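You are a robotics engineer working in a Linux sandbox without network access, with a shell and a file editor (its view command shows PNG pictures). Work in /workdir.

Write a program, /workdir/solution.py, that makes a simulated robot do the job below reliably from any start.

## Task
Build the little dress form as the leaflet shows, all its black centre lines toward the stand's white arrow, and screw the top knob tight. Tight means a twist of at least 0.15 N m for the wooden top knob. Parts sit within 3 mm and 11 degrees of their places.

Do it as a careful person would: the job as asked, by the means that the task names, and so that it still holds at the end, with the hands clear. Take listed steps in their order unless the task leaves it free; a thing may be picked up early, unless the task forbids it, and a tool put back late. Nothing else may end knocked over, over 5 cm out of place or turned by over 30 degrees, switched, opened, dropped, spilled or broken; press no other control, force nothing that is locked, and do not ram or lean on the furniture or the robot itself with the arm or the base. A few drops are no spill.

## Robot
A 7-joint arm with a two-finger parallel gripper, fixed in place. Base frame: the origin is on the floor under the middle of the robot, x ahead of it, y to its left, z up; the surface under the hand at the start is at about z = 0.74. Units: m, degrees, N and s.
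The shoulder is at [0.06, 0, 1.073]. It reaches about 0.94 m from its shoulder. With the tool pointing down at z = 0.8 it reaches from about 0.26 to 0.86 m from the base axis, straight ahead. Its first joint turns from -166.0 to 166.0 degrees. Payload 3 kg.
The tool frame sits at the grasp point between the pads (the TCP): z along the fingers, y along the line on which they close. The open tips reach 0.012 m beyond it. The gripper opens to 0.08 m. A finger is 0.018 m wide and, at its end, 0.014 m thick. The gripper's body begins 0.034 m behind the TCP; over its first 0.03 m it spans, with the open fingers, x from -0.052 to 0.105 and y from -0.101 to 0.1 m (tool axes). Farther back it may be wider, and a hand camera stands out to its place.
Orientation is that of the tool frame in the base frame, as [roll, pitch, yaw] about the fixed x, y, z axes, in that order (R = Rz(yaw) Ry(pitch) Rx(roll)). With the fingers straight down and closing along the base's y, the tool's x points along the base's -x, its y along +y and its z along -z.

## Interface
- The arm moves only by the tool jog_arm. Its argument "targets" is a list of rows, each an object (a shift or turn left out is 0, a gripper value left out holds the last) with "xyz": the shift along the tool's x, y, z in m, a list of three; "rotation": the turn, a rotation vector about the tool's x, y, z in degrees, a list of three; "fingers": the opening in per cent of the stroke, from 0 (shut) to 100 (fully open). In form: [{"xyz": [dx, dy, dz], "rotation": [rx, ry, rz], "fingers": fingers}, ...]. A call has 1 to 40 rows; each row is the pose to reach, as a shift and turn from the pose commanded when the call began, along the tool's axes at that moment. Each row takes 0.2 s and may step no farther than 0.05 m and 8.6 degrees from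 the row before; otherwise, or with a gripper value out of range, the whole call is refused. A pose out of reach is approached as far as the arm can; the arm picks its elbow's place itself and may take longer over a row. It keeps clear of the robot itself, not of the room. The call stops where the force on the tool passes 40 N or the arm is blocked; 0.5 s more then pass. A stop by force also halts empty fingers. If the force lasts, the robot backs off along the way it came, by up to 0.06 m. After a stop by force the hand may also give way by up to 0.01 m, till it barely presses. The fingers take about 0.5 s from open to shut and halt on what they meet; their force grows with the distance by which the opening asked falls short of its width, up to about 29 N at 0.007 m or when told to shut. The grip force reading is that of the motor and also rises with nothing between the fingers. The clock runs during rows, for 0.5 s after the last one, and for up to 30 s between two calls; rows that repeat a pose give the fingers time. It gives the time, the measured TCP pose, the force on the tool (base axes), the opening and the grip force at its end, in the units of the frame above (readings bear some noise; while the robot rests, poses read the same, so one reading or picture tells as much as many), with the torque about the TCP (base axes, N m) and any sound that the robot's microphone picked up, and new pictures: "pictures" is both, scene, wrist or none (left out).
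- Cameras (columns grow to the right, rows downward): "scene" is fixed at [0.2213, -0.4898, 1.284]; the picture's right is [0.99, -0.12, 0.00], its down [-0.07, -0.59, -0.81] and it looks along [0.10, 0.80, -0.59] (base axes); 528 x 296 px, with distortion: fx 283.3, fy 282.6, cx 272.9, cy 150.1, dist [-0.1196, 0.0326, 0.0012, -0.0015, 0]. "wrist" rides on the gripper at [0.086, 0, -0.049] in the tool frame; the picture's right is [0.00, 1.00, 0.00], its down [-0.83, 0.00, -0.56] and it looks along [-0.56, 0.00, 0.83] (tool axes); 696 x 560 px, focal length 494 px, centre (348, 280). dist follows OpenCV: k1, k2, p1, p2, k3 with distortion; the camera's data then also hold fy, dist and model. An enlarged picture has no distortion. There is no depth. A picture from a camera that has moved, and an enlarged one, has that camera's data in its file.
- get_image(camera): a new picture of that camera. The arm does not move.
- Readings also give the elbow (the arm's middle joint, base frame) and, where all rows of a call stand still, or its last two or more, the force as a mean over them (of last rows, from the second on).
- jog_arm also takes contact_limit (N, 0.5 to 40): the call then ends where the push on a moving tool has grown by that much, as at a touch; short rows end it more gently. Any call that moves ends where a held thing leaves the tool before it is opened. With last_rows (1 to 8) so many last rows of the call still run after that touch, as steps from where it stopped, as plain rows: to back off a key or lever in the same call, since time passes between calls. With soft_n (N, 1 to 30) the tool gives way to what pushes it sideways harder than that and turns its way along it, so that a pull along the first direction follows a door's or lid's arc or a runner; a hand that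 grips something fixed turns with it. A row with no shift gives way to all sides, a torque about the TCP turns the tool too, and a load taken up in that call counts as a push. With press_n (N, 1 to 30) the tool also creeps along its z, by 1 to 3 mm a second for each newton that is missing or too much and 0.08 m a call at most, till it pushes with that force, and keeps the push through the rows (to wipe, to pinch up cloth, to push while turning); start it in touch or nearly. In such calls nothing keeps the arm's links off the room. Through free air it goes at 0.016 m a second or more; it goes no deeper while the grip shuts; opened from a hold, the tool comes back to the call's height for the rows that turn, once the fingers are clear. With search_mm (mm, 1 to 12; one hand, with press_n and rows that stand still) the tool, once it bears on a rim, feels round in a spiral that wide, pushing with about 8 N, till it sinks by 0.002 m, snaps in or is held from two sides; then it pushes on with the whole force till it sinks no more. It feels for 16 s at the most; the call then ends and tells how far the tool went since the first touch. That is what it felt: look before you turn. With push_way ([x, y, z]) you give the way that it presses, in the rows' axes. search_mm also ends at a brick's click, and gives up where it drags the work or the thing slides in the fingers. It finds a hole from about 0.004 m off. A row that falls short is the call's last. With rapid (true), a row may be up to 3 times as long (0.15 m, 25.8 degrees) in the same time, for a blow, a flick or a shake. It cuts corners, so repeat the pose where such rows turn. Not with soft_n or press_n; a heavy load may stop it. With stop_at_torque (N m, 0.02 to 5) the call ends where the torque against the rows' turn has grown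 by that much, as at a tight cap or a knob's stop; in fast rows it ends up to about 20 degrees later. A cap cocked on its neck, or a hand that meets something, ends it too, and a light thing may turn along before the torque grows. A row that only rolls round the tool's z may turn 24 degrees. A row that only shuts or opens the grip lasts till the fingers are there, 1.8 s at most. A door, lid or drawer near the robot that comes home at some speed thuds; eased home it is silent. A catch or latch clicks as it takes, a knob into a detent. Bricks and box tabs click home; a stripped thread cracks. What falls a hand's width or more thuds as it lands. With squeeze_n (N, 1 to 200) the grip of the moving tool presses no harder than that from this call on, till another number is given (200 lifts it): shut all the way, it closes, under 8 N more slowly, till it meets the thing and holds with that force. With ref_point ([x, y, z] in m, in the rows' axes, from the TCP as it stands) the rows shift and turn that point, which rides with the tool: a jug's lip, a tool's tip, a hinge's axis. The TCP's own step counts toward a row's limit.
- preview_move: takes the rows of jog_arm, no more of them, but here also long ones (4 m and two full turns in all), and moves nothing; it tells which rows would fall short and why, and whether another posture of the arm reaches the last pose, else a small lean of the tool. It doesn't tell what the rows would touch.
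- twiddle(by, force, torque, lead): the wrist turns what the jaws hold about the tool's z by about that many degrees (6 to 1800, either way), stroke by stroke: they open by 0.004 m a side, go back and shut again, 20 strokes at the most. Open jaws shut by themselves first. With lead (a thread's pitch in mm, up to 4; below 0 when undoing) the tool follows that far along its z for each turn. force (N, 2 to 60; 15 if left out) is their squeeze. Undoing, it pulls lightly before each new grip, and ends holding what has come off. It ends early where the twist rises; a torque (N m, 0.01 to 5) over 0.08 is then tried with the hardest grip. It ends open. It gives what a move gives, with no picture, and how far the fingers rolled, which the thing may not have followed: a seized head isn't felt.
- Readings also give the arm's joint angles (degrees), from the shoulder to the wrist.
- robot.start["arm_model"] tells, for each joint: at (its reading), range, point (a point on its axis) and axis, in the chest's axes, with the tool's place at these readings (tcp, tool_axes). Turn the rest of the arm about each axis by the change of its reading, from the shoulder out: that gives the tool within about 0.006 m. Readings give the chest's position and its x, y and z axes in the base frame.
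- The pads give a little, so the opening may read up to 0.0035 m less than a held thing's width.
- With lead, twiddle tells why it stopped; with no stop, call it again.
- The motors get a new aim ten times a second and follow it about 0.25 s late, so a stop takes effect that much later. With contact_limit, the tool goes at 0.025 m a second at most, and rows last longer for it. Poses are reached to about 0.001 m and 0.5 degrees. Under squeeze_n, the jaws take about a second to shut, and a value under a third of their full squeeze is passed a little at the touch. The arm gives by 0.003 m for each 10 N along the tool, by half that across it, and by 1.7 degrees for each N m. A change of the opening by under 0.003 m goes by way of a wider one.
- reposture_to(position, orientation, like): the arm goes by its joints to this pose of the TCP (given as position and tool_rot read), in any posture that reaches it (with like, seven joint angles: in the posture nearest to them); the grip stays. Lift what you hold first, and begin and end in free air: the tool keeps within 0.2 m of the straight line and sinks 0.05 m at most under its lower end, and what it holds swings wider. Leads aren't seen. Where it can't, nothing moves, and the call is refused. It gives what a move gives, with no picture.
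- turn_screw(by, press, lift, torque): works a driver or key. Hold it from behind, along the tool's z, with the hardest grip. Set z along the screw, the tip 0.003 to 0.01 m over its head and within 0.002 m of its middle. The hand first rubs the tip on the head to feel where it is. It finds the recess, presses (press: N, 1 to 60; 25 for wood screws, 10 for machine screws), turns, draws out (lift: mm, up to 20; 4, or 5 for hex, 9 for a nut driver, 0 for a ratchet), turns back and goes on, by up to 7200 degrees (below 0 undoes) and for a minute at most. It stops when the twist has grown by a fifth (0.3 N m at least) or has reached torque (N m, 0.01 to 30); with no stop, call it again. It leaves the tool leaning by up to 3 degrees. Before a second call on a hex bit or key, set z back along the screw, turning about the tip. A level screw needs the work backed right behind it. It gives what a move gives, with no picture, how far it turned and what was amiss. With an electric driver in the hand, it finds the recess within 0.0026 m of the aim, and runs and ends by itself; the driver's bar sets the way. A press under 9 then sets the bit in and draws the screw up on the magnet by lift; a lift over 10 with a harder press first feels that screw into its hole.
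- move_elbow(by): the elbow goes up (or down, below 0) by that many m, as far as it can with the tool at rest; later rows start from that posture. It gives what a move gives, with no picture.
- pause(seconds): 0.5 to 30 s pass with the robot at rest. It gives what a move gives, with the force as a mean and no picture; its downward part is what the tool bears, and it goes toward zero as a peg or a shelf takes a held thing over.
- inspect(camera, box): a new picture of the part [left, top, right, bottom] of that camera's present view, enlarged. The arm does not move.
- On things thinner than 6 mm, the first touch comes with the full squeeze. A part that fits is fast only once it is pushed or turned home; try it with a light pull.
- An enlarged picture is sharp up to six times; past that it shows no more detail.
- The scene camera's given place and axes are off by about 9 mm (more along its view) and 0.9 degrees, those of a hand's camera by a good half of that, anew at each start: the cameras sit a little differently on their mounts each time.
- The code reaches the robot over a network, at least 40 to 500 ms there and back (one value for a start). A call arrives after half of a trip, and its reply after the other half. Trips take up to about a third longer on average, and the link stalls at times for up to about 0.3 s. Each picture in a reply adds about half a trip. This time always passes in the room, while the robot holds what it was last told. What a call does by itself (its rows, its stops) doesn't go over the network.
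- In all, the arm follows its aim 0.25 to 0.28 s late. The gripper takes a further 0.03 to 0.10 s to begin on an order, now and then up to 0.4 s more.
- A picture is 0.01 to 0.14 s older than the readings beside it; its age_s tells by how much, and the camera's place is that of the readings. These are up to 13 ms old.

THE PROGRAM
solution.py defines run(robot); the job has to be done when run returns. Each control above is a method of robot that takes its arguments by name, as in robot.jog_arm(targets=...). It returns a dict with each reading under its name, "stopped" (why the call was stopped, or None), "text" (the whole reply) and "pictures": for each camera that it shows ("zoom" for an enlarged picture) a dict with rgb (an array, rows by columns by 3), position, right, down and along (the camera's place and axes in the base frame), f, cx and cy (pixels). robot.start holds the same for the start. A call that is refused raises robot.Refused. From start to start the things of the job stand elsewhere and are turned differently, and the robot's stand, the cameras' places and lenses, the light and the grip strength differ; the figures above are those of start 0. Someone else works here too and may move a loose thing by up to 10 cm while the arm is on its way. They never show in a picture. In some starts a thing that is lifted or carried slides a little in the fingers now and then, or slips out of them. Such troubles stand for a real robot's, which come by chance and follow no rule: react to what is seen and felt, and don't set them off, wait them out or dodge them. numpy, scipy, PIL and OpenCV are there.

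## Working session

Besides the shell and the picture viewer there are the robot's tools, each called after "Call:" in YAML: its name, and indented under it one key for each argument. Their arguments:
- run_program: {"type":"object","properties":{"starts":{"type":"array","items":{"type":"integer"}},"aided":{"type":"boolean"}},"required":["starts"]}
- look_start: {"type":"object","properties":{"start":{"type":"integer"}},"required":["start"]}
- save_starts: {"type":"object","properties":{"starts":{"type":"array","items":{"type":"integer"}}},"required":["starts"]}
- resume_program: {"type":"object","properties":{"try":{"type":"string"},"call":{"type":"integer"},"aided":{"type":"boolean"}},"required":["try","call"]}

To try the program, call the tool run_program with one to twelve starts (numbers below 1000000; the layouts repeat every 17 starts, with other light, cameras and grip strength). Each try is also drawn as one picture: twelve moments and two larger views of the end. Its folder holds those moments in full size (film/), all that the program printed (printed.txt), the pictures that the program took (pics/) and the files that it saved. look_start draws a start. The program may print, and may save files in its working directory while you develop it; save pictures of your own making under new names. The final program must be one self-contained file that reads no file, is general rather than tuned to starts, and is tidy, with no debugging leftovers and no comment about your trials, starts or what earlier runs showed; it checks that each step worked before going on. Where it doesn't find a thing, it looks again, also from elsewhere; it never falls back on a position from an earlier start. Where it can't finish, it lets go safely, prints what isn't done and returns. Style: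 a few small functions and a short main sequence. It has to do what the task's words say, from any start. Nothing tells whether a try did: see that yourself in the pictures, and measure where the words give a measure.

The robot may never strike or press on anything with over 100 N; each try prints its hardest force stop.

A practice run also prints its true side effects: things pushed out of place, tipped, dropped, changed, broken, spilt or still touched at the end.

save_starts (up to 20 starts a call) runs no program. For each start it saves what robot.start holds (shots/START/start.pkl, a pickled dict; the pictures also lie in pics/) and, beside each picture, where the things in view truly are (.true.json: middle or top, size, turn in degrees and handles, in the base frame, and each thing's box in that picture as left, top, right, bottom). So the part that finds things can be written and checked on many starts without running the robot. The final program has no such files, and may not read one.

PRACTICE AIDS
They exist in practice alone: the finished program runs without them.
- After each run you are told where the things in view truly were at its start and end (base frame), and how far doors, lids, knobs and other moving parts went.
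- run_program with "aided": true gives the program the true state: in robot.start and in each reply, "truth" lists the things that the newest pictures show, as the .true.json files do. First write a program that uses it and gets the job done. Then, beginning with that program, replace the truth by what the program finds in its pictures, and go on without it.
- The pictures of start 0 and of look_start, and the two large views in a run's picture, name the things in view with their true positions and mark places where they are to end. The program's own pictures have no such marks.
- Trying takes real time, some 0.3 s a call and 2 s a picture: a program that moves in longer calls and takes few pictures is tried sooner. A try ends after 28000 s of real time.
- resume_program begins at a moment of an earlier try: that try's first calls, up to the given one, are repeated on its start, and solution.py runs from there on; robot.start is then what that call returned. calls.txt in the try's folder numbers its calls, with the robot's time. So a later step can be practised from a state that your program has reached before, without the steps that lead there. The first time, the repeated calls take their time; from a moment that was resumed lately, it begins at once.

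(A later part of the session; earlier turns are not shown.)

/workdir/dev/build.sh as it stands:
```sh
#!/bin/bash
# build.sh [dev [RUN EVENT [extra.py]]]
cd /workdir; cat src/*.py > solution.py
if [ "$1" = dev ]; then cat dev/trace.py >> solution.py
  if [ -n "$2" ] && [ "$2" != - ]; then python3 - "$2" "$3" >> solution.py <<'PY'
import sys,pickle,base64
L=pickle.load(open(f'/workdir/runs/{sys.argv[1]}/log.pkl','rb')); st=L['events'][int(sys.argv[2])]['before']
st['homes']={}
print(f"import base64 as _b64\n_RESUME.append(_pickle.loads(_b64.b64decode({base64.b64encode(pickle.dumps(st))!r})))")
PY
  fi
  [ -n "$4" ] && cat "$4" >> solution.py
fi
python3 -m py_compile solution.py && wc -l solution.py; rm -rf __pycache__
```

```bash
cd /workdir && cat src/i_job.py src/z_run.py dev/trace.py dev/brief.sh dev/show.sh dev/core.py
```

```text
# ---------------------------------------------------------------- handling the things

PEG_LENGTH, SQUARE_POST_TOP = 0.02, 224


def come_down(hand, way):
    hand.travel(way[-1])
    hand.move(*way[-2:0:-1])


def reach_for(bench, name, hold, way, gap):
    """Brings the fingers onto or around a thing, after a close look whether it still lies as it did."""
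    hand = bench.hand
    hand.open(max(gap, 0.06))
    come_down(hand, way)
    views = [hand.look()]
    if name in ARMS:
        bench.confirm('arm rest', views)
    if not bench.confirm(name, views, facings=FACINGS[name] if name in STEPS else (0,)):
        raise Setback(f'the {name} is no longer where it was')
    goal = bench.things[name].pose @ hold
    if abs(wrap(heading_of(goal) - heading_of(hand.pose))) > 20:
        raise Setback(f'the {name} faces another way')
    hand.open(gap)
    hand.settle(raised(goal, LIFT))
    if hand.lower(goal[2, 3] + 2 * MM, 4) > 3 * MM:
        raise Setback(f'the fingers met something on their way to the {name}')
    hand.settle(goal)


def pick(bench, name, grip, way):
    """Takes hold of a thing, which the fingers centre; gives its pose in the tool's axes."""
    reach_for(bench, name, grip, way, opening(bench.part(name)))
    bench.hand.grip(bench.part(name).width * MM)
    bench.loosen(name)
    held = inverse(bench.hand.pose) @ bench.things[name].pose
    return frame([0, -apply(held, grip[:3, 3])[1], 0]) @ held


def let_go(hand):
    """Opens the fingers and lifts them clear."""
    hand.open(hand.gap + 0.017 * hand.holding)
    hand.move(raised(hand.pose, LIFT))


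def drag(bench, shift):
    """Draws a thing over the cloth under the closed fingers."""
    hand, goal = bench.hand, shift.place @ shift.hold
    reach_for(bench, shift.name, shift.hold, shift.way, 0)
    way = (goal[:3, 3] - hand.pose[:3, 3]) * [1, 1, 0]
    shares = [0] * 3 + list(np.linspace(0, 1, int(np.linalg.norm(way) / 0.008) + 2))
    hand.follow([frame(share * way) @ hand.pose for share in shares], press_n=5, push_way=hand.down)
    hand.move(raised(hand.pose, LIFT))


def lift_over(bench, shift):
    """Lifts a thing a little and sets it down at another place."""
    hand = bench.hand
    pick(bench, shift.name, shift.hold, shift.way)
    start = hand.pose
    hand.move(raised(start, shift.lift), raised(shift.place @ shift.hold, shift.lift))
    hand.lower(start[2, 3] - 2 * MM, 4)
    let_go(hand)


def carry_out(bench, shift):
    """Shifts a thing as planned, and looks where everything is then."""
    if shift is None:
        raise Setback('there is no room to take hold of it')
    bench.homes.setdefault(shift.name, bench.things[shift.name].pose)
    (lift_over if shift.lift else drag)(bench, shift)
    bench.put(shift.name, shift.place)
    bench.found.add(shift.name)
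    bench.survey()


def place_stand(bench):
    """Moves the stand by its post, if it is too far off or in the way of a part."""
    for excused in range(0 if bench.is_fitted('shoulder') else 3):
        if has_elbow_room(bench, 0.765) and leaves_room(bench, ROOM, excused):
            return
        if shift := plan_shift(bench, 'stand', lambda later: leaves_room(later, 8 * MM, excused),
                               lambda later: has_elbow_room(later, 0.73)):
            return carry_out(bench, shift)


def choose_fitting(bench, name, attempt):
    """How to take and fit a part, shifted first if need be; each further attempt gets another grip, if there is one."""
    for _ in range(3):
        if options := list(itertools.islice(fittings(bench, name, seatings(bench, name)), attempt + 1)):
            return options[-1]
        carry_out(bench, plan_room(bench, name))
    raise Setback('there is still no room to take hold of it')


def is_home(bench, name):
    pose, home = bench.things[name].pose, bench.homes.get(name, bench.things[name].pose)
    return distance(pose, home) < 0.035 and abs(wrap(2 * turn_of(inverse(home) @ pose)[2])) < 2 * 22


def bring_home(bench, name):
    """Returns a rest that had to be shifted far."""
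    if not is_home(bench, name):
        carry_out(bench, plan_shift(bench, name, lambda later: is_home(later, name)))
        if not is_home(bench, name):
            raise Setback('it is not back in its place')


def aim(bench, name, held, seat):
    """Sees whether the part has slid in the fingers and where the form stands; gives the tool's pose for the seat."""
    hand, part, stand = bench.hand, bench.things[name], bench.things['stand'].pose
    view = hand.look()
    part.pose = hand.pose @ held
    bench.confirm(name, [view], (0, 0, 10, 0, 0, 0), hand_pose(hand.pose[:3, 3], heading_of(hand.pose)))
    bench.found.add(name)
    stand_is_there = bench.confirm('stand', [view])
    bench.loosen(name)
    if not stand_is_there:
        raise Setback('the stand is no longer where it was')
    if distance(stand, bench.things['stand'].pose) < 1.5 * MM:
        bench.put('stand', stand)
    return bench.seats(name)[seat] @ inverse(part.pose) @ hand.pose


def thread(bench, name, fitting, held):
    """Lowers a part over the stud, by feel, as far as the hand can follow it."""
    hand = bench.hand
    come_down(hand, fitting.way_in)
    goal = aim(bench, name, held, fitting.seat)
    hand.settle(raised(goal, STUD_Z + 5 * MM - TABLE_Z - PARTS[name].seat * MM))
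    for _ in range(3):
        if (left := hand.lower(goal[2, 3] + fitting.slide)) > 2 * MM:
            hand.follow([hand.pose] * 3, press_n=4, search_mm=4, push_way=hand.down)
        if not 2 * MM < hand.pose[2, 3] - goal[2, 3] - fitting.slide < left - 5 * MM:
            break
    if (hand.pose[2, 3] - goal[2, 3]) / MM > max(8, SQUARE_POST_TOP - PARTS[name].seat):
        raise Setback('it does not go onto the post')


def screw_tight(bench):
    """Turns the knob between the fingers till the twist is well over what is asked."""
    hand = bench.hand
    hand.holding = False
    for _ in range(6):
        bench.tight = 'torque asked for' in (hand.call('twiddle', by=1800, lead=1.0, torque=0.25) or '')
        if bench.tight:
            return let_go(hand)
    raise Setback('it does not come tight')


def retighten(bench):
    """Goes on with a knob that was left loose on the stud."""
    for fitting in itertools.islice(seatings(bench, 'knob'), 1):
        bench.hand.open(opening(PARTS['knob']))
        come_down(bench.hand, fitting.way_in)
        bench.hand.settle(raised(bench.seats('knob')[fitting.seat] @ fitting.grip, 3 * MM))
        screw_tight(bench)
        return check_seat(bench, 'knob', fitting.seat)
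    raise Setback('there is no room to take hold of it')


def peg_in(hand, goal, hole):
    """Feels a peg into its hole and rocks it there to get it home; returns by how much it is still short."""
    held, pivot = inverse(goal) @ hole, raised(hole, -4 * MM)
    hand.settle(raised(goal, PEG_LENGTH + 4 * MM))
    if hand.lower(goal[2, 3] - MM) > PEG_LENGTH - 4 * MM:
        hand.follow([hand.pose] * 3, press_n=4, search_mm=4, push_way=hand.down)
    for rocking in (-4, -4, 12, None):
        left = (hand.pose @ held)[2, 3] - hole[2, 3]
        if left > PEG_LENGTH - (4 if rocking else 7) * MM:
            raise Setback('its peg does not go into the hole')
        if left < 2 * MM or rocking is None:
            return left
        hand.follow([pivot @ frame(turn=[0, angle, 0]) @ inverse(pivot) @ hand.pose for angle in np.linspace(0, rocking, 20)],
                    press_n=4, push_way=hand.down)


def press_home(bench, name, hole):
    """Presses on an arm's hook with the closed fingers, till its peg is all the way in."""
    hand, space = bench.hand, Space(bench, name, gap=0)
    ways = (space.way(hole, hand_pose([2 * MM, 0, 17 * MM], heading, lean), ROOM) for lean in LEANS[:7] for heading in (180, 0))
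    for way in itertools.islice(filter(None, ways), 1):
        hand.rise()
        hand.open(0)
        come_down(hand, way)
        hand.settle(raised(way[0], PEG_LENGTH))
        hand.follow([hand.pose] * 20, press_n=4, push_way=hand.down)
        hand.move(*way[1:])


def hang(bench, name, goal, hole):
    """Hangs the arm in the fingers into a hole; `goal` is the tool's pose for that."""
    left = peg_in(bench.hand, goal, hole)
    let_go(bench.hand)
    if left > 2 * MM:
        press_home(bench, name, hole)


def check_seat(bench, name, seat):
    """Looks whether the part sits in its place, from another side too if it does not seem to."""
    stand, views = bench.things['stand'], []
    for headings in [None] if name in ARMS else ([heading_of(bench.hand.pose)], None):
        views += bench.look_from(close_views(stand, headings))
        if bench.confirm_on(name, 'stand', bench.seats(name)[seat] @ sag(name), views):
            return
    raise Setback('it does not sit in its place')


def put_back(bench, name, way, held):
    """Returns the part in the fingers to where it was taken from."""
    hand = bench.hand
    hand.move(raised(hand.pose, LIFT))
    hand.rise(way[-1][2, 3])
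    come_down(hand, way)
    if name in ARMS:
        hang(bench, name, way[0], way[0] @ held)
    else:
        hand.lower(way[0][2, 3])
        let_go(hand)


def deliver(bench, name, fitting, held):
    """Takes the part in the fingers to its seat, and leaves it there."""
    hand = bench.hand
    if name in ARMS:
        hand.move(raised(hand.pose, LIFT))
        if hand.reading['contact_force'][2] < -2.2:
            hand.lower(fitting.way_out[0][2, 3] - MM, 6)
            let_go(hand)
            raise Setback('its rest comes up with it')
        hand.move(*fitting.way_out[2:])
        come_down(hand, fitting.way_in)
        hang(bench, name, aim(bench, name, held, fitting.seat), bench.seats(name)[fitting.seat])
    else:
        hand.move(raised(hand.pose, LIFT), *fitting.way_out[2:])
        thread(bench, name, fitting, held)
        screw_tight(bench) if name == 'knob' else let_go(hand)


def install(bench, name, attempt):
    """Takes a part to its place on the form."""
    place_stand(bench)
    fitting = choose_fitting(bench, name, attempt)
    held = pick(bench, name, fitting.grip, fitting.way_out)
    fitting.way_out[0] = bench.hand.pose
    try:
        deliver(bench, name, fitting, held)
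    except Setback:
        if bench.hand.holding:
            put_back(bench, name, fitting.way_out, held)
        raise
    check_seat(bench, name, fitting.seat)


def withdraw(hand):
    """Lets go and lifts the hand clear of everything."""
    try:
        hand.open(min(0.08, hand.gap + 0.016) if hand.holding else hand.gap + MM)
        hand.rise()
        hand.open()
    except Setback as setback:
        print(f'The hand could not be lifted: {setback}')


def complete(bench, name):
    """Fits a part or returns a rest, looking over the table anew after each setback; tells whether it is done."""
    for attempt in range(6):
        try:
            if attempt or bench.table is None:
                bench.survey()
            if not (bench.is_found(name) and bench.is_found('stand')):
                print(f'{name}: it, or the stand, is not to be seen')
                return False
            if name in RESTS:
                bring_home(bench, name)
            elif not bench.is_fitted(name):
                install(bench, name, attempt)
            elif name == 'knob' and not bench.tight:
                retighten(bench)
            return True
        except Setback as setback:
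            print(f'{name}: {setback}')
            withdraw(bench.hand)
    return False


def run(robot):
    bench = Bench(Hand(robot))
    done = list(itertools.takewhile(lambda name: complete(bench, name), STEPS))
    for rest in RESTS:
        if not is_home(bench, rest) and not complete(bench, rest):
            print(f'Not done: the {rest} is not back in its place.')
    withdraw(bench.hand)
    print('The dress form is built.' if len(done) == len(STEPS) else f'Not done: {", ".join(STEPS[len(done):])}.')


# ================= dev tracing (not part of the final program)
import pickle as _pickle, time as _time, traceback as _traceback
_LOG = {'views': [], 'events': [], 'calls': []}
_NAMES = {'hip section': 'hip', 'waist section': 'waist', 'rib section': 'rib', 'chest section': 'chest', 'shoulder section': 'shoulder', 'neck section': 'neck', 'wooden top knob': 'knob', 'form stand': 'stand', 'brass seat ring': 'brass ring', 'steel neck ring': 'steel ring', 'ring rest': 'ring rest', 'arm rest': 'arm rest', 'padded arm': 'arm'}
_TRUTH = []
def _p(pose): return f"({pose[0,3]*1e3:.1f},{pose[1,3]*1e3:.1f},{pose[2,3]*1e3:.1f}) yaw {bearing(pose[:,0]):.1f} tilt {tilt(pose):.1f}"
def _err(name, pose):
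    c = [t for t in _TRUTH if _NAMES.get(t['name']) == ('arm' if name in ARMS else name)]
    if not c: return ''
    mid = apply(pose, [16.6 * MM if name in ARMS else 0, 0, -.065 if name in ARMS else 0])
    t = min(c, key=lambda t: np.hypot(*(mid[:2] - t['centre'][:2])))
    z = t['foot_top_z'][1] - .007 if name in ARMS else t['foot_top_z'][0]
    return f" | err {np.round((mid[:2] - t['centre'][:2]) * 1e3, 1)} dz {(pose[2,3]-z)*1e3:.1f} dyaw {wrap(bearing(pose[:,0]) - t['yaw'] + (0 if 'rest' in name or name in ARMS else 90)):.1f} ttilt {t['tilt']}"
_call0, _look0, _confirm0, _survey0, _run0, _cal0, _rec0 = Hand.call, Hand.look, Bench.confirm, Bench.survey, run, Bench.calibrate, Bench.recognise
_N, _M0 = [0], []
def _call(self, control, **a):
    _N[0] += 1
    try: return _call0(self, control, **a)
    finally:
        r = self.reading; _LOG['calls'].append((control, a, {k: v for k, v in r.items() if k not in ('pictures', 'truth')}))
        if 'pictures' in a or (control == 'jog_arm' and len(a) == 1 and not r['stopped'] and 'heard' not in r['text'] and a['targets'][0].get('fingers') != 0): pass
        else: print(f"    #{_N[0]} t={r['t']:.0f} {control} { {k: v for k, v in a.items() if k not in ('targets', 'push_way')} } p={np.round(np.array(r['position'])*1e3,1).tolist()} F={r['contact_force']} M={r['moment']} gap={r['finger_gap']} j7={r['joint angles'][6]} {r.get('heard', '')} stop={(r['stopped'] or '').split('; the commanded')[0].replace('the force on the tool changed by as much as was asked', 'contact')}")
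def _look(self):
    v = _look0(self); pic = self.reading['pictures']['wrist']; v.number = len(_LOG['views']); _M0.append(self.mount)
    if self.reading.get('truth') is not None: _TRUTH[:] = self.reading['truth']
    _LOG['views'].append(dict(pic={**pic, 'rgb': cv2.imencode('.jpg', pic['rgb'], [cv2.IMWRITE_JPEG_QUALITY, 97, cv2.IMWRITE_JPEG_SAMPLING_FACTOR, cv2.IMWRITE_JPEG_SAMPLING_FACTOR_444])[1]}, pose=self.pose, gap=self.gap, mount=self.mount, call=_N[0], truth=self.reading.get('truth'), seen=np.packbits(v.seen)))
    _LOG['views'][-1]['tooled'] = True
    return v
def _state(self): return dict(poses={n: t.pose for n, t in self.things.items()}, carriers=dict(self.carriers), found=set(self.found), mount=self.hand.mount, homes=dict(self.homes))
_RESUME, _init0 = [], Bench.__init__
def _init(self, hand):
    _init0(self, hand)
    for st in _RESUME:
        self.carriers, self.found, self.homes, hand.mount, hand.calibrated = dict(st['carriers']), set(st['found']), dict(st['homes']), st['mount'], True
        for n, p in st['poses'].items(): self.things[n].pose = p
Bench.__init__ = _init
_adjust0, _LAST = adjust, [None]
def adjust(things, *a, **k):
    _LAST[0] = things; return _adjust0(things, *a, **k)
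_bf0 = best_facing
def best_facing(*a):
    t = _bf0(*a); _LAST[0] = [t]; return t
_co0 = carry_out
def carry_out(b, s):
    if s: print('SHIFT', s.name, _p(b.things[s.name].pose), '->', _p(s.place), 'lift', s.lift, 'lean', round(tilt(s.hold)))
    _co0(b, s); print('SHIFTED', _p(b.things[s.name].pose))
_cf0 = choose_fitting
def choose_fitting(b, n, a):
    f = _cf0(b, n, a); print('FIT', n, 'lean', round(-np.degrees(np.arcsin(f.grip[2, 0]))), 'heading', round(heading_of(f.grip)), 'need', f.need, 'slide', round(f.slide*1e3)); return f
def _confirm(self, name, views, *a, **k):
    before = _state(self); ok = _confirm0(self, name, views, *a, **k); t = _LAST[0][0]
    d = inverse(before['poses'][name]) @ t.pose
    _LOG['events'].append(dict(kind='confirm', name=name, views=[v.number for v in views], args=(a, k), before=before, pose=t.pose, ok=ok))
    print(f"  e{len(_LOG['events'])-1} #{_N[0]} confirm {name} v{[v.number for v in views][-3:]} {'ok' if ok else 'NO'} {t.agreement:.2f} {_p(t.pose)} step {np.round(d[:3,3]*1e3,1)} {np.round(turn_of(d),1)}{_err(name, t.pose)}")
    return ok
def _cal(self, things, views, stages):
    _cal0(self, things, views, stages); m = inverse(_M0[0]) @ self.hand.mount
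    print('  mount', np.round(m[:3, 3] * 1e3, 2), np.round(turn_of(m), 2), len(views), 'views', [round(float(t.agreement), 2) for t in things])
def _rec(self, views):
    m = _rec0(self, views); print('  missing', m); return m
def _survey(self):
    n = len(_LOG['views']); t0 = _time.process_time()
    try: _survey0(self)
    finally: _LOG['events'].append(dict(kind='survey', views=list(range(n, len(_LOG['views']))), before=_state(self)))
    print(f'  e{len(_LOG["events"])-1} survey {_time.process_time()-t0:.0f}s table', _p(self.table.pose), self.table.size.round(3))
_str0 = Hand.straighten
def _str(self):
    r = self.reading
    try: _str0(self)
    finally:
        if self.reading is not r: _N[0] += 1; _LOG['calls'].append(('reposture_to', {}, {k: v for k, v in self.reading.items() if k not in ('pictures', 'truth')}))
        elif abs(r['joint angles'][2]) > 18: _N[0] += 1; _LOG['calls'].append(('refused', {}, _LOG['calls'][-1][2])); print('    reposture refused', r['joint angles'])
Hand.straighten = _str
Hand.call, Hand.look, Bench.confirm, Bench.survey, Bench.calibrate, Bench.recognise = _call, _look, _confirm, _survey, _cal, _rec
def run(robot):
    _LOG['start'] = {k: v for k, v in robot.start.items() if k != 'pictures'}
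    try: _run0(robot)
    except Exception: _traceback.print_exc(); print('CRASH', _traceback.format_exc()[-600:])
    print(' ' * 2500)
    _pickle.dump(_LOG, open('log.pkl', 'wb'))
#!/bin/bash
for d in /workdir/runs/$1*; do echo "== $(basename $d)"; grep -E "^(SHIFT|CRASH|Not done|The |[a-z ]+: )|NO 0|stop=.*(40|force on|blocked|left the|short|reach|gave up|slid)" $d/printed.txt | sed -e 's/ confirm//; s/ tilt 0.0//; s/ ttilt 0$//; s/jog_arm //; s/ M=\[[^]]*\]//; s/stopped in row//; s/  */ /g' | cut -c1-${W:-170}; done
#!/bin/bash
# show.sh run pattern : compact log
grep -v "^  e.*v\[[0-9]*, .* ok \|^ *$\|missing True" /workdir/runs/$1/printed.txt | sed -e 's/ confirm//; s/ tilt 0.0//; s/ ttilt 0$//; s/jog_arm //; s/ M=\[[^]]*\]//; s/ stop=$//; s/stopped in row//; s/  */ /g' | cut -c1-${W:-190}
import os; os.environ['OMP_NUM_THREADS']=os.environ['OPENBLAS_NUM_THREADS']='1'
import sys, glob, time; sys.path.insert(0,'/workdir/dev')
_m=sys.modules['__main__']
for _f in sorted(glob.glob('/workdir/src/*.py')): exec(compile(open(_f).read(),_f,'exec'),_m.__dict__)
cv2.setNumThreads(1)
from data import load, pickle, packed
from mont import mont
from multiprocessing import Pool
def mkview(pic, mount=np.eye(4), blind=True):
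    g=np.eye(4); g[:3,:3]=Rotation.from_matrix(np.column_stack([pic['right'],pic['down'],pic['along']])).as_matrix(); g[:3,3]=pic['position']
    v=View(tones(pic['rgb']),np.ones(pic['rgb'].shape[:2],np.uint8),g@mount,pic['f'],np.array([pic['cx'],pic['cy']])-.5); v.rgb=pic['rgb']; v.given=g
    if blind and pic['f']<500: v.seen[420:,:190]=0; v.seen[420:,500:]=0
    return v
def rect(v,T,half,res):
    x,y=np.meshgrid(np.arange(-half[0],half[0],res)+res/2,-(np.arange(-half[1],half[1],res)+res/2))
    return cv2.remap(v.rgb,v.pixels(apply(T,np.stack([x,y,0*x],-1))).astype('f4'),None,cv2.INTER_CUBIC)
def grid(im,n):
    im=np.clip(im*(230/np.percentile(im,98)),0,255).astype('u1')[:,:,::-1].copy(); H,W=im.shape[:2]
    for k in range(W//2%n,W,n): im[::4,k]=(255,255,255) if k!=W//2 else (0,0,255)
    for k in range(H//2%n,H,n): im[k,::4]=(255,255,255) if k!=H//2 else (0,0,255)
    return im
def overlay(v,things,size=None,crop=True,up=2,around=()):
    im=np.clip(v.rgb*(230/np.percentile(v.rgb,98)),0,255).astype('u1')[:,:,::-1]; im=cv2.resize(im,None,fx=up,fy=up,interpolation=cv2.INTER_CUBIC); P=[]
    im[cv2.resize(v.seen,None,fx=up,fy=up)==0]//=2
    for t in things:
        w=View(None,np.ones((560*up,696*up),'u1'),v.camera,v.focal*up,(v.centre+.5)*up-.5)
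        d,h=draw([t]+[o for o in [*things,*around] if o is not t],w,1); s,n=outline(cv2.GaussianBlur(d,(0,0),.7),np.isfinite(h))
        if len(s): im[s[::2,1],s[::2,0]]=(255,0,255); P.append(s)
    if crop and P:
        P=np.vstack(P); c=(P.min(0)+P.max(0))//2; r=int(np.ptp(P,axis=0).max()*.55)+10
        im=cv2.getRectSubPix(im,(2*r,2*r),(float(c[0]),float(c[1])))
    return cv2.resize(im,(size,size),interpolation=cv2.INTER_AREA if im.shape[0]>size else cv2.INTER_CUBIC) if size else im
NAMES={'hip section':'hip','waist section':'waist','rib section':'rib','chest section':'chest','shoulder section':'shoulder','neck section':'neck','wooden top knob':'knob','form stand':'stand','brass seat ring':'brass ring','steel neck ring':'steel ring','ring rest':'ring rest','arm rest':'arm rest'}
def true_pose(t):
    return upright(t['centre'],t['foot_top_z'][0],t['yaw']-(0 if 'rest' in t['name'] else 90))
def chart(T):
    im=np.dstack([T.covered*200,T.bare*120+T.inside*50,T.covered*200]).astype('u1')
    for p,r in T.blobs(): cv2.circle(im,(int((p[0]+.6)/CELL),int((p[1]+.7)/CELL)),int(r/CELL),(0,255,255))
    return im[::-1][:400,40:].copy()
def getlog(d):
    if isinstance(d,int): d=sorted(glob.glob(f'/workdir/runs/01[23]_start{d}'))[-1]
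    elif not d.startswith('/'): d='/workdir/runs/'+d
    return pickle.load(open(d+'/log.pkl','rb'))
def logview(L,i,mount=None):
    r=L['views'][i]; v=mkview({**r['pic'],'rgb':cv2.imdecode(r['pic']['rgb'],1)},r['mount'] if mount is None else mount,False)
    if r.get('tooled'): v.camera=r['pose']@(r['mount'] if mount is None else mount)
    v.seen=np.unpackbits(r['seen']).reshape(560,696); v.number=i; v.tool=r['pose']; return v
def logtruth(L,idx):
    T={}
    for i in idx:
        for t in L['views'][i]['truth'] or []:
            if t['name']=='padded arm': T.setdefault('arms',{})[t['yaw']]=t
            else: T[NAMES.get(t['name'],t['name'])]=t
    return T
class NoHand:
    def __init__(s,m): s.mount=m; s.gap=.08; s.calibrated=True
def logbench(st):
    b=Bench(NoHand(st['mount'])); b.carriers=dict(st['carriers']); b.found=set(st['found'])
    for n,p in st['poses'].items(): b.things[n].pose=p
    return b
def surveyed(s):
    L=getlog(s); e=L['events'][0]; b=logbench(e['before']); V=[logview(L,i,b.hand.mount) for i in e['views']]
    return b,V,logtruth(L,e['views'])
def evpic(L,k,size=420,raw=False):
    e=L['events'][k]; b=logbench(e['before']); t=b.whole(e['name']); t.pose=e['pose']; out=[]
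    for i in e['views'][-3:]:
        v=logview(L,i); out.append(overlay(v,[t],size,around=b.others(*b.group(e['name']))))
        if raw: out.append(cv2.resize(overlay(v,[],None,False,1),(size,size)))
    return out
def P(r): return frame(r['position'],Rotation.from_euler('xyz',r['tool_rot'],degrees=True).as_rotvec(degrees=True))
def plot(series,lo,hi,step,W=1400,H=300):
    im=np.full((H,W,3),255,'u1'); cols=[(255,0,0),(0,150,0),(0,0,255),(0,160,230),(200,0,200),(0,0,0),(200,200,0)]
    for y in np.arange(lo,hi+1e-9,step): k=int((hi-y)/(hi-lo)*(H-1)); im[k]=200; cv2.putText(im,f'{y:g}',(0,k),0,.4,(0,0,0))
    for i,(n,s) in enumerate(series.items()):
        cv2.polylines(im,[np.c_[np.linspace(30,W,len(s)),(hi-np.array(s))/(hi-lo)*(H-1)].astype('i4')],False,cols[i]); cv2.putText(im,n,(60+i*120,14),0,.5,cols[i])
    return im
def postures(d):
    L=getlog(d); R=[r for c,_,r in L['calls']]; J=np.array([r['joint angles'] for r in R]); az=np.array([polar(P(r))[1] for r in R]); rr=np.array([polar(P(r))[0] for r in R])
    off=np.array([(np.array(r['elbow'])-ARM_ROOT)@toward(z+90) for r,z in zip(R,az)])*1e3; pj=np.array([Posture(P(r)).last_joint for r in R])
    return plot({'j1-az':J[:,0]-az,'j2':J[:,1],'j3':J[:,2],'elbow mm':off,'j7-model':wrap(J[:,6]-pj),'az':az},-150,150,50)
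def fk(am,q):
    T=np.eye(4)
    for a,p,ax,v in zip(am['at'],am['point'],am['axis'],q): T=T@frame(p)@frame(turn=np.array(ax)*(v-a))@frame(-np.array(p))
    E=np.eye(4); E[:3,:3]=np.array(am['tool_axes']).T; E[:3,3]=am['tcp']; return frame([0,0,1.073])@T@E
```

```bash
cd /workdir && dev/build.sh dev
```

```text
1528 solution.py
```

Call:
run_program:
  starts: [102,115]
  aided: true

```text
start 102: the program ran to its end; ended at 1376 s after 629 calls; force stops 2, the hardest at 40 N; side effects: form knob on the floor; picture: runs/036_start102/film.png
truly, at the start (base frame, m): form stand middle [0.352, 0.226, 0.864], turned 20.0 degrees; brass seat ring middle [0.578, 0.187, 0.751], turned 129.0 degrees; hip section middle [0.341, 0.42, 0.758], turned -126.0 degrees; waist section middle [0.496, 0.074, 0.756], turned 51.0 degrees; rib section middle [0.197, 0.374, 0.754], turned -42.0 degrees; chest section middle [0.674, -0.053, 0.756], turned -64.0 degrees; shoulder section middle [0.495, 0.336, 0.755], turned 92.0 degrees; neck section middle [0.437, 0.451, 0.75], turned -36.0 degrees; steel neck ring middle [0.623, 0.133, 0.751], turned 129.0 degrees; padded arm middle [0.732, 0.202, 0.835], turned -48.0 degrees; padded arm middle [0.691, 0.248, 0.835], turned 132.0 degrees; wooden top knob middle [0.205, 0.529, 0.755], turned 86.0 degrees; ring rest middle [0.599, 0.162, 0.744], turned -51.0 degrees
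truly, at the end (base frame, m): form stand middle [0.429, 0.224, 0.864], turned 21.0 degrees; hip section middle [0.429, 0.224, 0.814], turned 20.0 degrees; waist section middle [0.429, 0.223, 0.848], turned 21.0 degrees; rib section middle [0.429, 0.224, 0.878], turned 20.0 degrees; chest section middle [0.429, 0.224, 0.908], turned 20.0 degrees; shoulder section middle [0.429, 0.224, 0.939], turned 21.0 degrees; neck section middle [0.429, 0.224, 0.964], turned 21.0 degrees; steel neck ring middle [0.429, 0.224, 0.977], turned 140.0 degrees; padded arm middle [0.732, 0.202, 0.835], turned -48.0 degrees; padded arm middle [0.691, 0.248, 0.835], turned 132.0 degrees; wooden top knob middle [0.434, -0.235, 0.013], turned -12.0 degrees

start 115: the program ran to its end; ended at 2052 s after 806 calls; force stops 0; side effects: none; picture: runs/036_start115/film.png
truly, at the start (base frame, m): form stand middle [0.501, 0.534, 0.864], turned -64.0 degrees; brass seat ring middle [0.421, 0.425, 0.751], turned 139.0 degrees; hip section middle [0.157, 0.719, 0.758], turned -26.0 degrees; waist section middle [0.341, 0.344, 0.756], turned -99.0 degrees; rib section middle [0.248, 0.575, 0.754], turned 170.0 degrees; chest section middle [0.727, 0.327, 0.756], turned -137.0 degrees; shoulder section middle [0.283, 0.448, 0.755], turned -135.0 degrees; neck section middle [0.203, 0.492, 0.75], turned 58.0 degrees; steel neck ring middle [0.474, 0.379, 0.751], turned 139.0 degrees; padded arm middle [0.678, 0.444, 0.835], turned -36.0 degrees; padded arm middle [0.628, 0.48, 0.835], turned 144.0 degrees; wooden top knob middle [0.096, 0.53, 0.755], turned -108.0 degrees
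truly, at the end (base frame, m): form stand middle [0.503, 0.529, 0.864], turned -69.0 degrees; hip section middle [0.503, 0.529, 0.814], turned -69.0 degrees; waist section middle [0.502, 0.529, 0.848], turned -69.0 degrees; rib section middle [0.503, 0.529, 0.878], turned -71.0 degrees; chest section middle [0.503, 0.529, 0.908], turned -70.0 degrees; shoulder section middle [0.503, 0.53, 0.938], turned -71.0 degrees; neck section middle [0.503, 0.529, 0.963], turned -73.0 degrees; steel neck ring middle [0.502, 0.529, 0.976], turned -105.0 degrees; padded arm middle [0.481, 0.585, 0.885], turned 116.0 degrees; padded arm middle [0.522, 0.475, 0.884], turned -71.0 degrees; wooden top knob middle [0.503, 0.529, 0.995], turned -147.0 degrees; arm rest middle [0.653, 0.46, 0.82], turned -57.0 degrees; ring rest middle [0.445, 0.404, 0.744], turned -41.0 degrees; dress form leaflet middle [0.359, 0.842, 0.873], turned -40.0 degrees
```

```bash
cd /workdir && W=200 dev/brief.sh 036 && dev/show.sh 036_start102 | grep -n "FIT knob" 
```

```text
== 036_start102
SHIFT stand (352.0,226.0,740.0) yaw -69.7 -> (411.4,234.1,740.0) yaw -69.7 tilt 0.0 lift 0.012 lean 0
 #42 t=115 {'contact_limit': 4} p=[412.0, 234.4, 961.0] F=[0.1, 0.1, -14.4] gap=0.0103 j7=103.0 stop= 1: the force on the tool passed its limit at 40 N (the readings are from after the stop)
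SHIFTED (411.2,233.3,740.0) yaw -69.7
SHIFT stand (411.3,233.1,740.0) yaw -69.3 -> (429.2,224.2,740.0) yaw -69.3 tilt 0.0 lift 0.012 lean 0
 #112 t=281 {'contact_limit': 4} p=[429.5, 224.1, 960.5] F=[0.2, 0.9, -15.2] gap=0.0098 j7=99.9 stop= 1: the force on the tool passed its limit at 40 N (the readings are from after the stop)
SHIFTED (429.2,223.8,740.0) yaw -69.3
SHIFT waist (495.6,74.0,740.0) yaw -38.6 -> (495.6,74.0,740.0) yaw 6.4 tilt 0.0 lift 0.012 lean 22
SHIFTED (495.2,73.2,740.0) yaw 5.5
 e64 #300 stand v[52] NO 0.00 (428.7,224.0,740.0) yaw -70.2 step [-0. -0. 0.] [ 0. 0. -0.] | err [-0.3 0. ] dz 0.0 dyaw -1.2
chest: the stand is no longer where it was
 e74 #353 chest v[63] NO 0.33 (428.5,223.6,1007.6) yaw -70.0 tilt 0.5 step [ 0. -0. 0.7] [ 0. -0. -0.] | err [ 0.5 -0.4] dz 1.6 dyaw -0.0
 e75 #353 stand v[63] NO 0.00 (429.0,223.8,740.0) yaw -69.8 step [0. 0. 0.] [ 0. 0. -0.] | err [-0. -0.2] dz 0.0 dyaw -0.8
chest: the stand is no longer where it was
steel ring: it does not go onto the post
knob: it does not come tight
 e121 #602 knob v[104, 105, 106] NO 0.10 (429.2,223.9,990.4) yaw -69.5 step [-0. -0. 10.4] [ 0. 0. -0.] | err [ -4.8 458.9] dz 1000.4 dyaw 32.5 ttilt 66
 e123 #615 knob v[108, 109, 110] NO 0.10 (429.2,223.9,991.0) yaw -69.5 step [-0. 0. 11.] [ 0. 0. -0.] | err [ -4.8 458.9] dz 1001.0 dyaw 32.5 ttilt 66
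 e125 #627 knob v[112, 113, 114] NO 0.10 (429.1,223.9,991.1) yaw -69.5 step [-0.1 -0. 11.1] [ 0. 0. -0.] | err [ -4.9 458.9] dz 1001.1 dyaw 32.5 ttilt 66
knob: it, or the stand, is not to be seen
Not done: knob, first arm, second arm.
== 036_start115
 e10 #75 stand v[12] NO 0.00 (500.3,533.8,740.0) yaw -154.1 step [0. 0. 0.] [0. 0. 0.] | err [-0.7 -0.2] dz 0.0 dyaw -0.1
hip: the stand is no longer where it was
 e23 #127 hip v[21] NO 0.21 (501.7,532.8,995.3) yaw -154.2 step [ 0. -0. -12.4] [ 0. -0. 0.] | err [-1.3 1.8] dz -4.7 dyaw 0.8 ttilt 1
 e24 #127 stand v[21] NO 0.00 (501.0,533.8,740.0) yaw -154.1 step [-0. -0. 0.] [0. 0. 0.] | err [ 0. -0.2] dz 0.0 dyaw -0.1
hip: the stand is no longer where it was
 e38 #174 stand v[30] NO 0.00 (501.4,533.8,740.0) yaw -154.0 step [-0. 0. 0.] [0. 0. 0.] | err [ 0.4 -0.2] dz -0.0 dyaw 0.0
hip: the stand is no longer where it was
 e52 #224 stand v[39] NO 0.00 (501.2,533.9,740.0) yaw -154.0 step [ 0. -0. 0.] [0. 0. 0.] | err [ 0.2 -0.1] dz 0.0 dyaw -0.0
hip: the stand is no longer where it was
 e65 #273 hip v[48] NO 0.29 (502.2,534.5,1000.7) yaw -154.1 tilt 0.7 step [ 0.1 -0. -5.7] [-0. -0. 0.] | err [ 1.2 -1.5] dz -2.3 dyaw -1.1 ttilt 1
 e76 #335 stand v[54] NO 0.02 (500.8,534.3,740.0) yaw -153.3 step [0. 0. 0.] [ 0. 0. -0.] | err [-0.2 0.3] dz 0.0 dyaw 0.7
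rib: the stand is no longer where it was
 e88 #386 stand v[63] NO 0.00 (501.0,533.8,740.0) yaw -154.0 step [-0. 0. 0.] [ 0. 0. -0.] | err [ 0. -0.2] dz 0.0 dyaw 0.0
rib: the stand is no longer where it was
 e100 #433 stand v[72] NO 0.00 (501.1,533.7,740.0) yaw -154.1 step [0. 0. 0.] [0. 0. 0.] | err [ 0.1 -0.3] dz 0.0 dyaw -0.1
rib: the stand is no longer where it was
 e112 #486 stand v[81] NO 0.00 (501.2,533.9,740.0) yaw -154.0 step [0. 0. 0.] [ 0. 0. -0.] | err [ 0.2 -0.1] dz 0.0 dyaw 0.0
rib: the stand is no longer where it was
 e123 #545 rib v[90] NO 0.34 (502.1,534.1,1006.7) yaw -153.8 tilt 0.1 step [ 0. -0. -0.5] [-0. -0. -0.] | err [ 0.1 -0.9] dz -0.3 dyaw 0.2 ttilt 3
SHIFT arm rest (652.6,461.9,740.0) yaw 144.2 -> (652.6,461.9,740.0) yaw 124.2 tilt 0.0 lift 0.012 lean 0
SHIFTED (653.3,460.3,740.0) yaw 124.1
 e165 #788 second arm v[121] NO 0.16 (487.7,570.4,988.8) yaw 110.2 tilt 0.2 step [ 0. -0. -4.3] [0. 0. 0.] | err [-0.2 -2.2] dz -6.2 dyaw -8.8 ttilt 2
The dress form is built.
142:FIT knob lean 0 heading 30 need 0.012 slide 0
```

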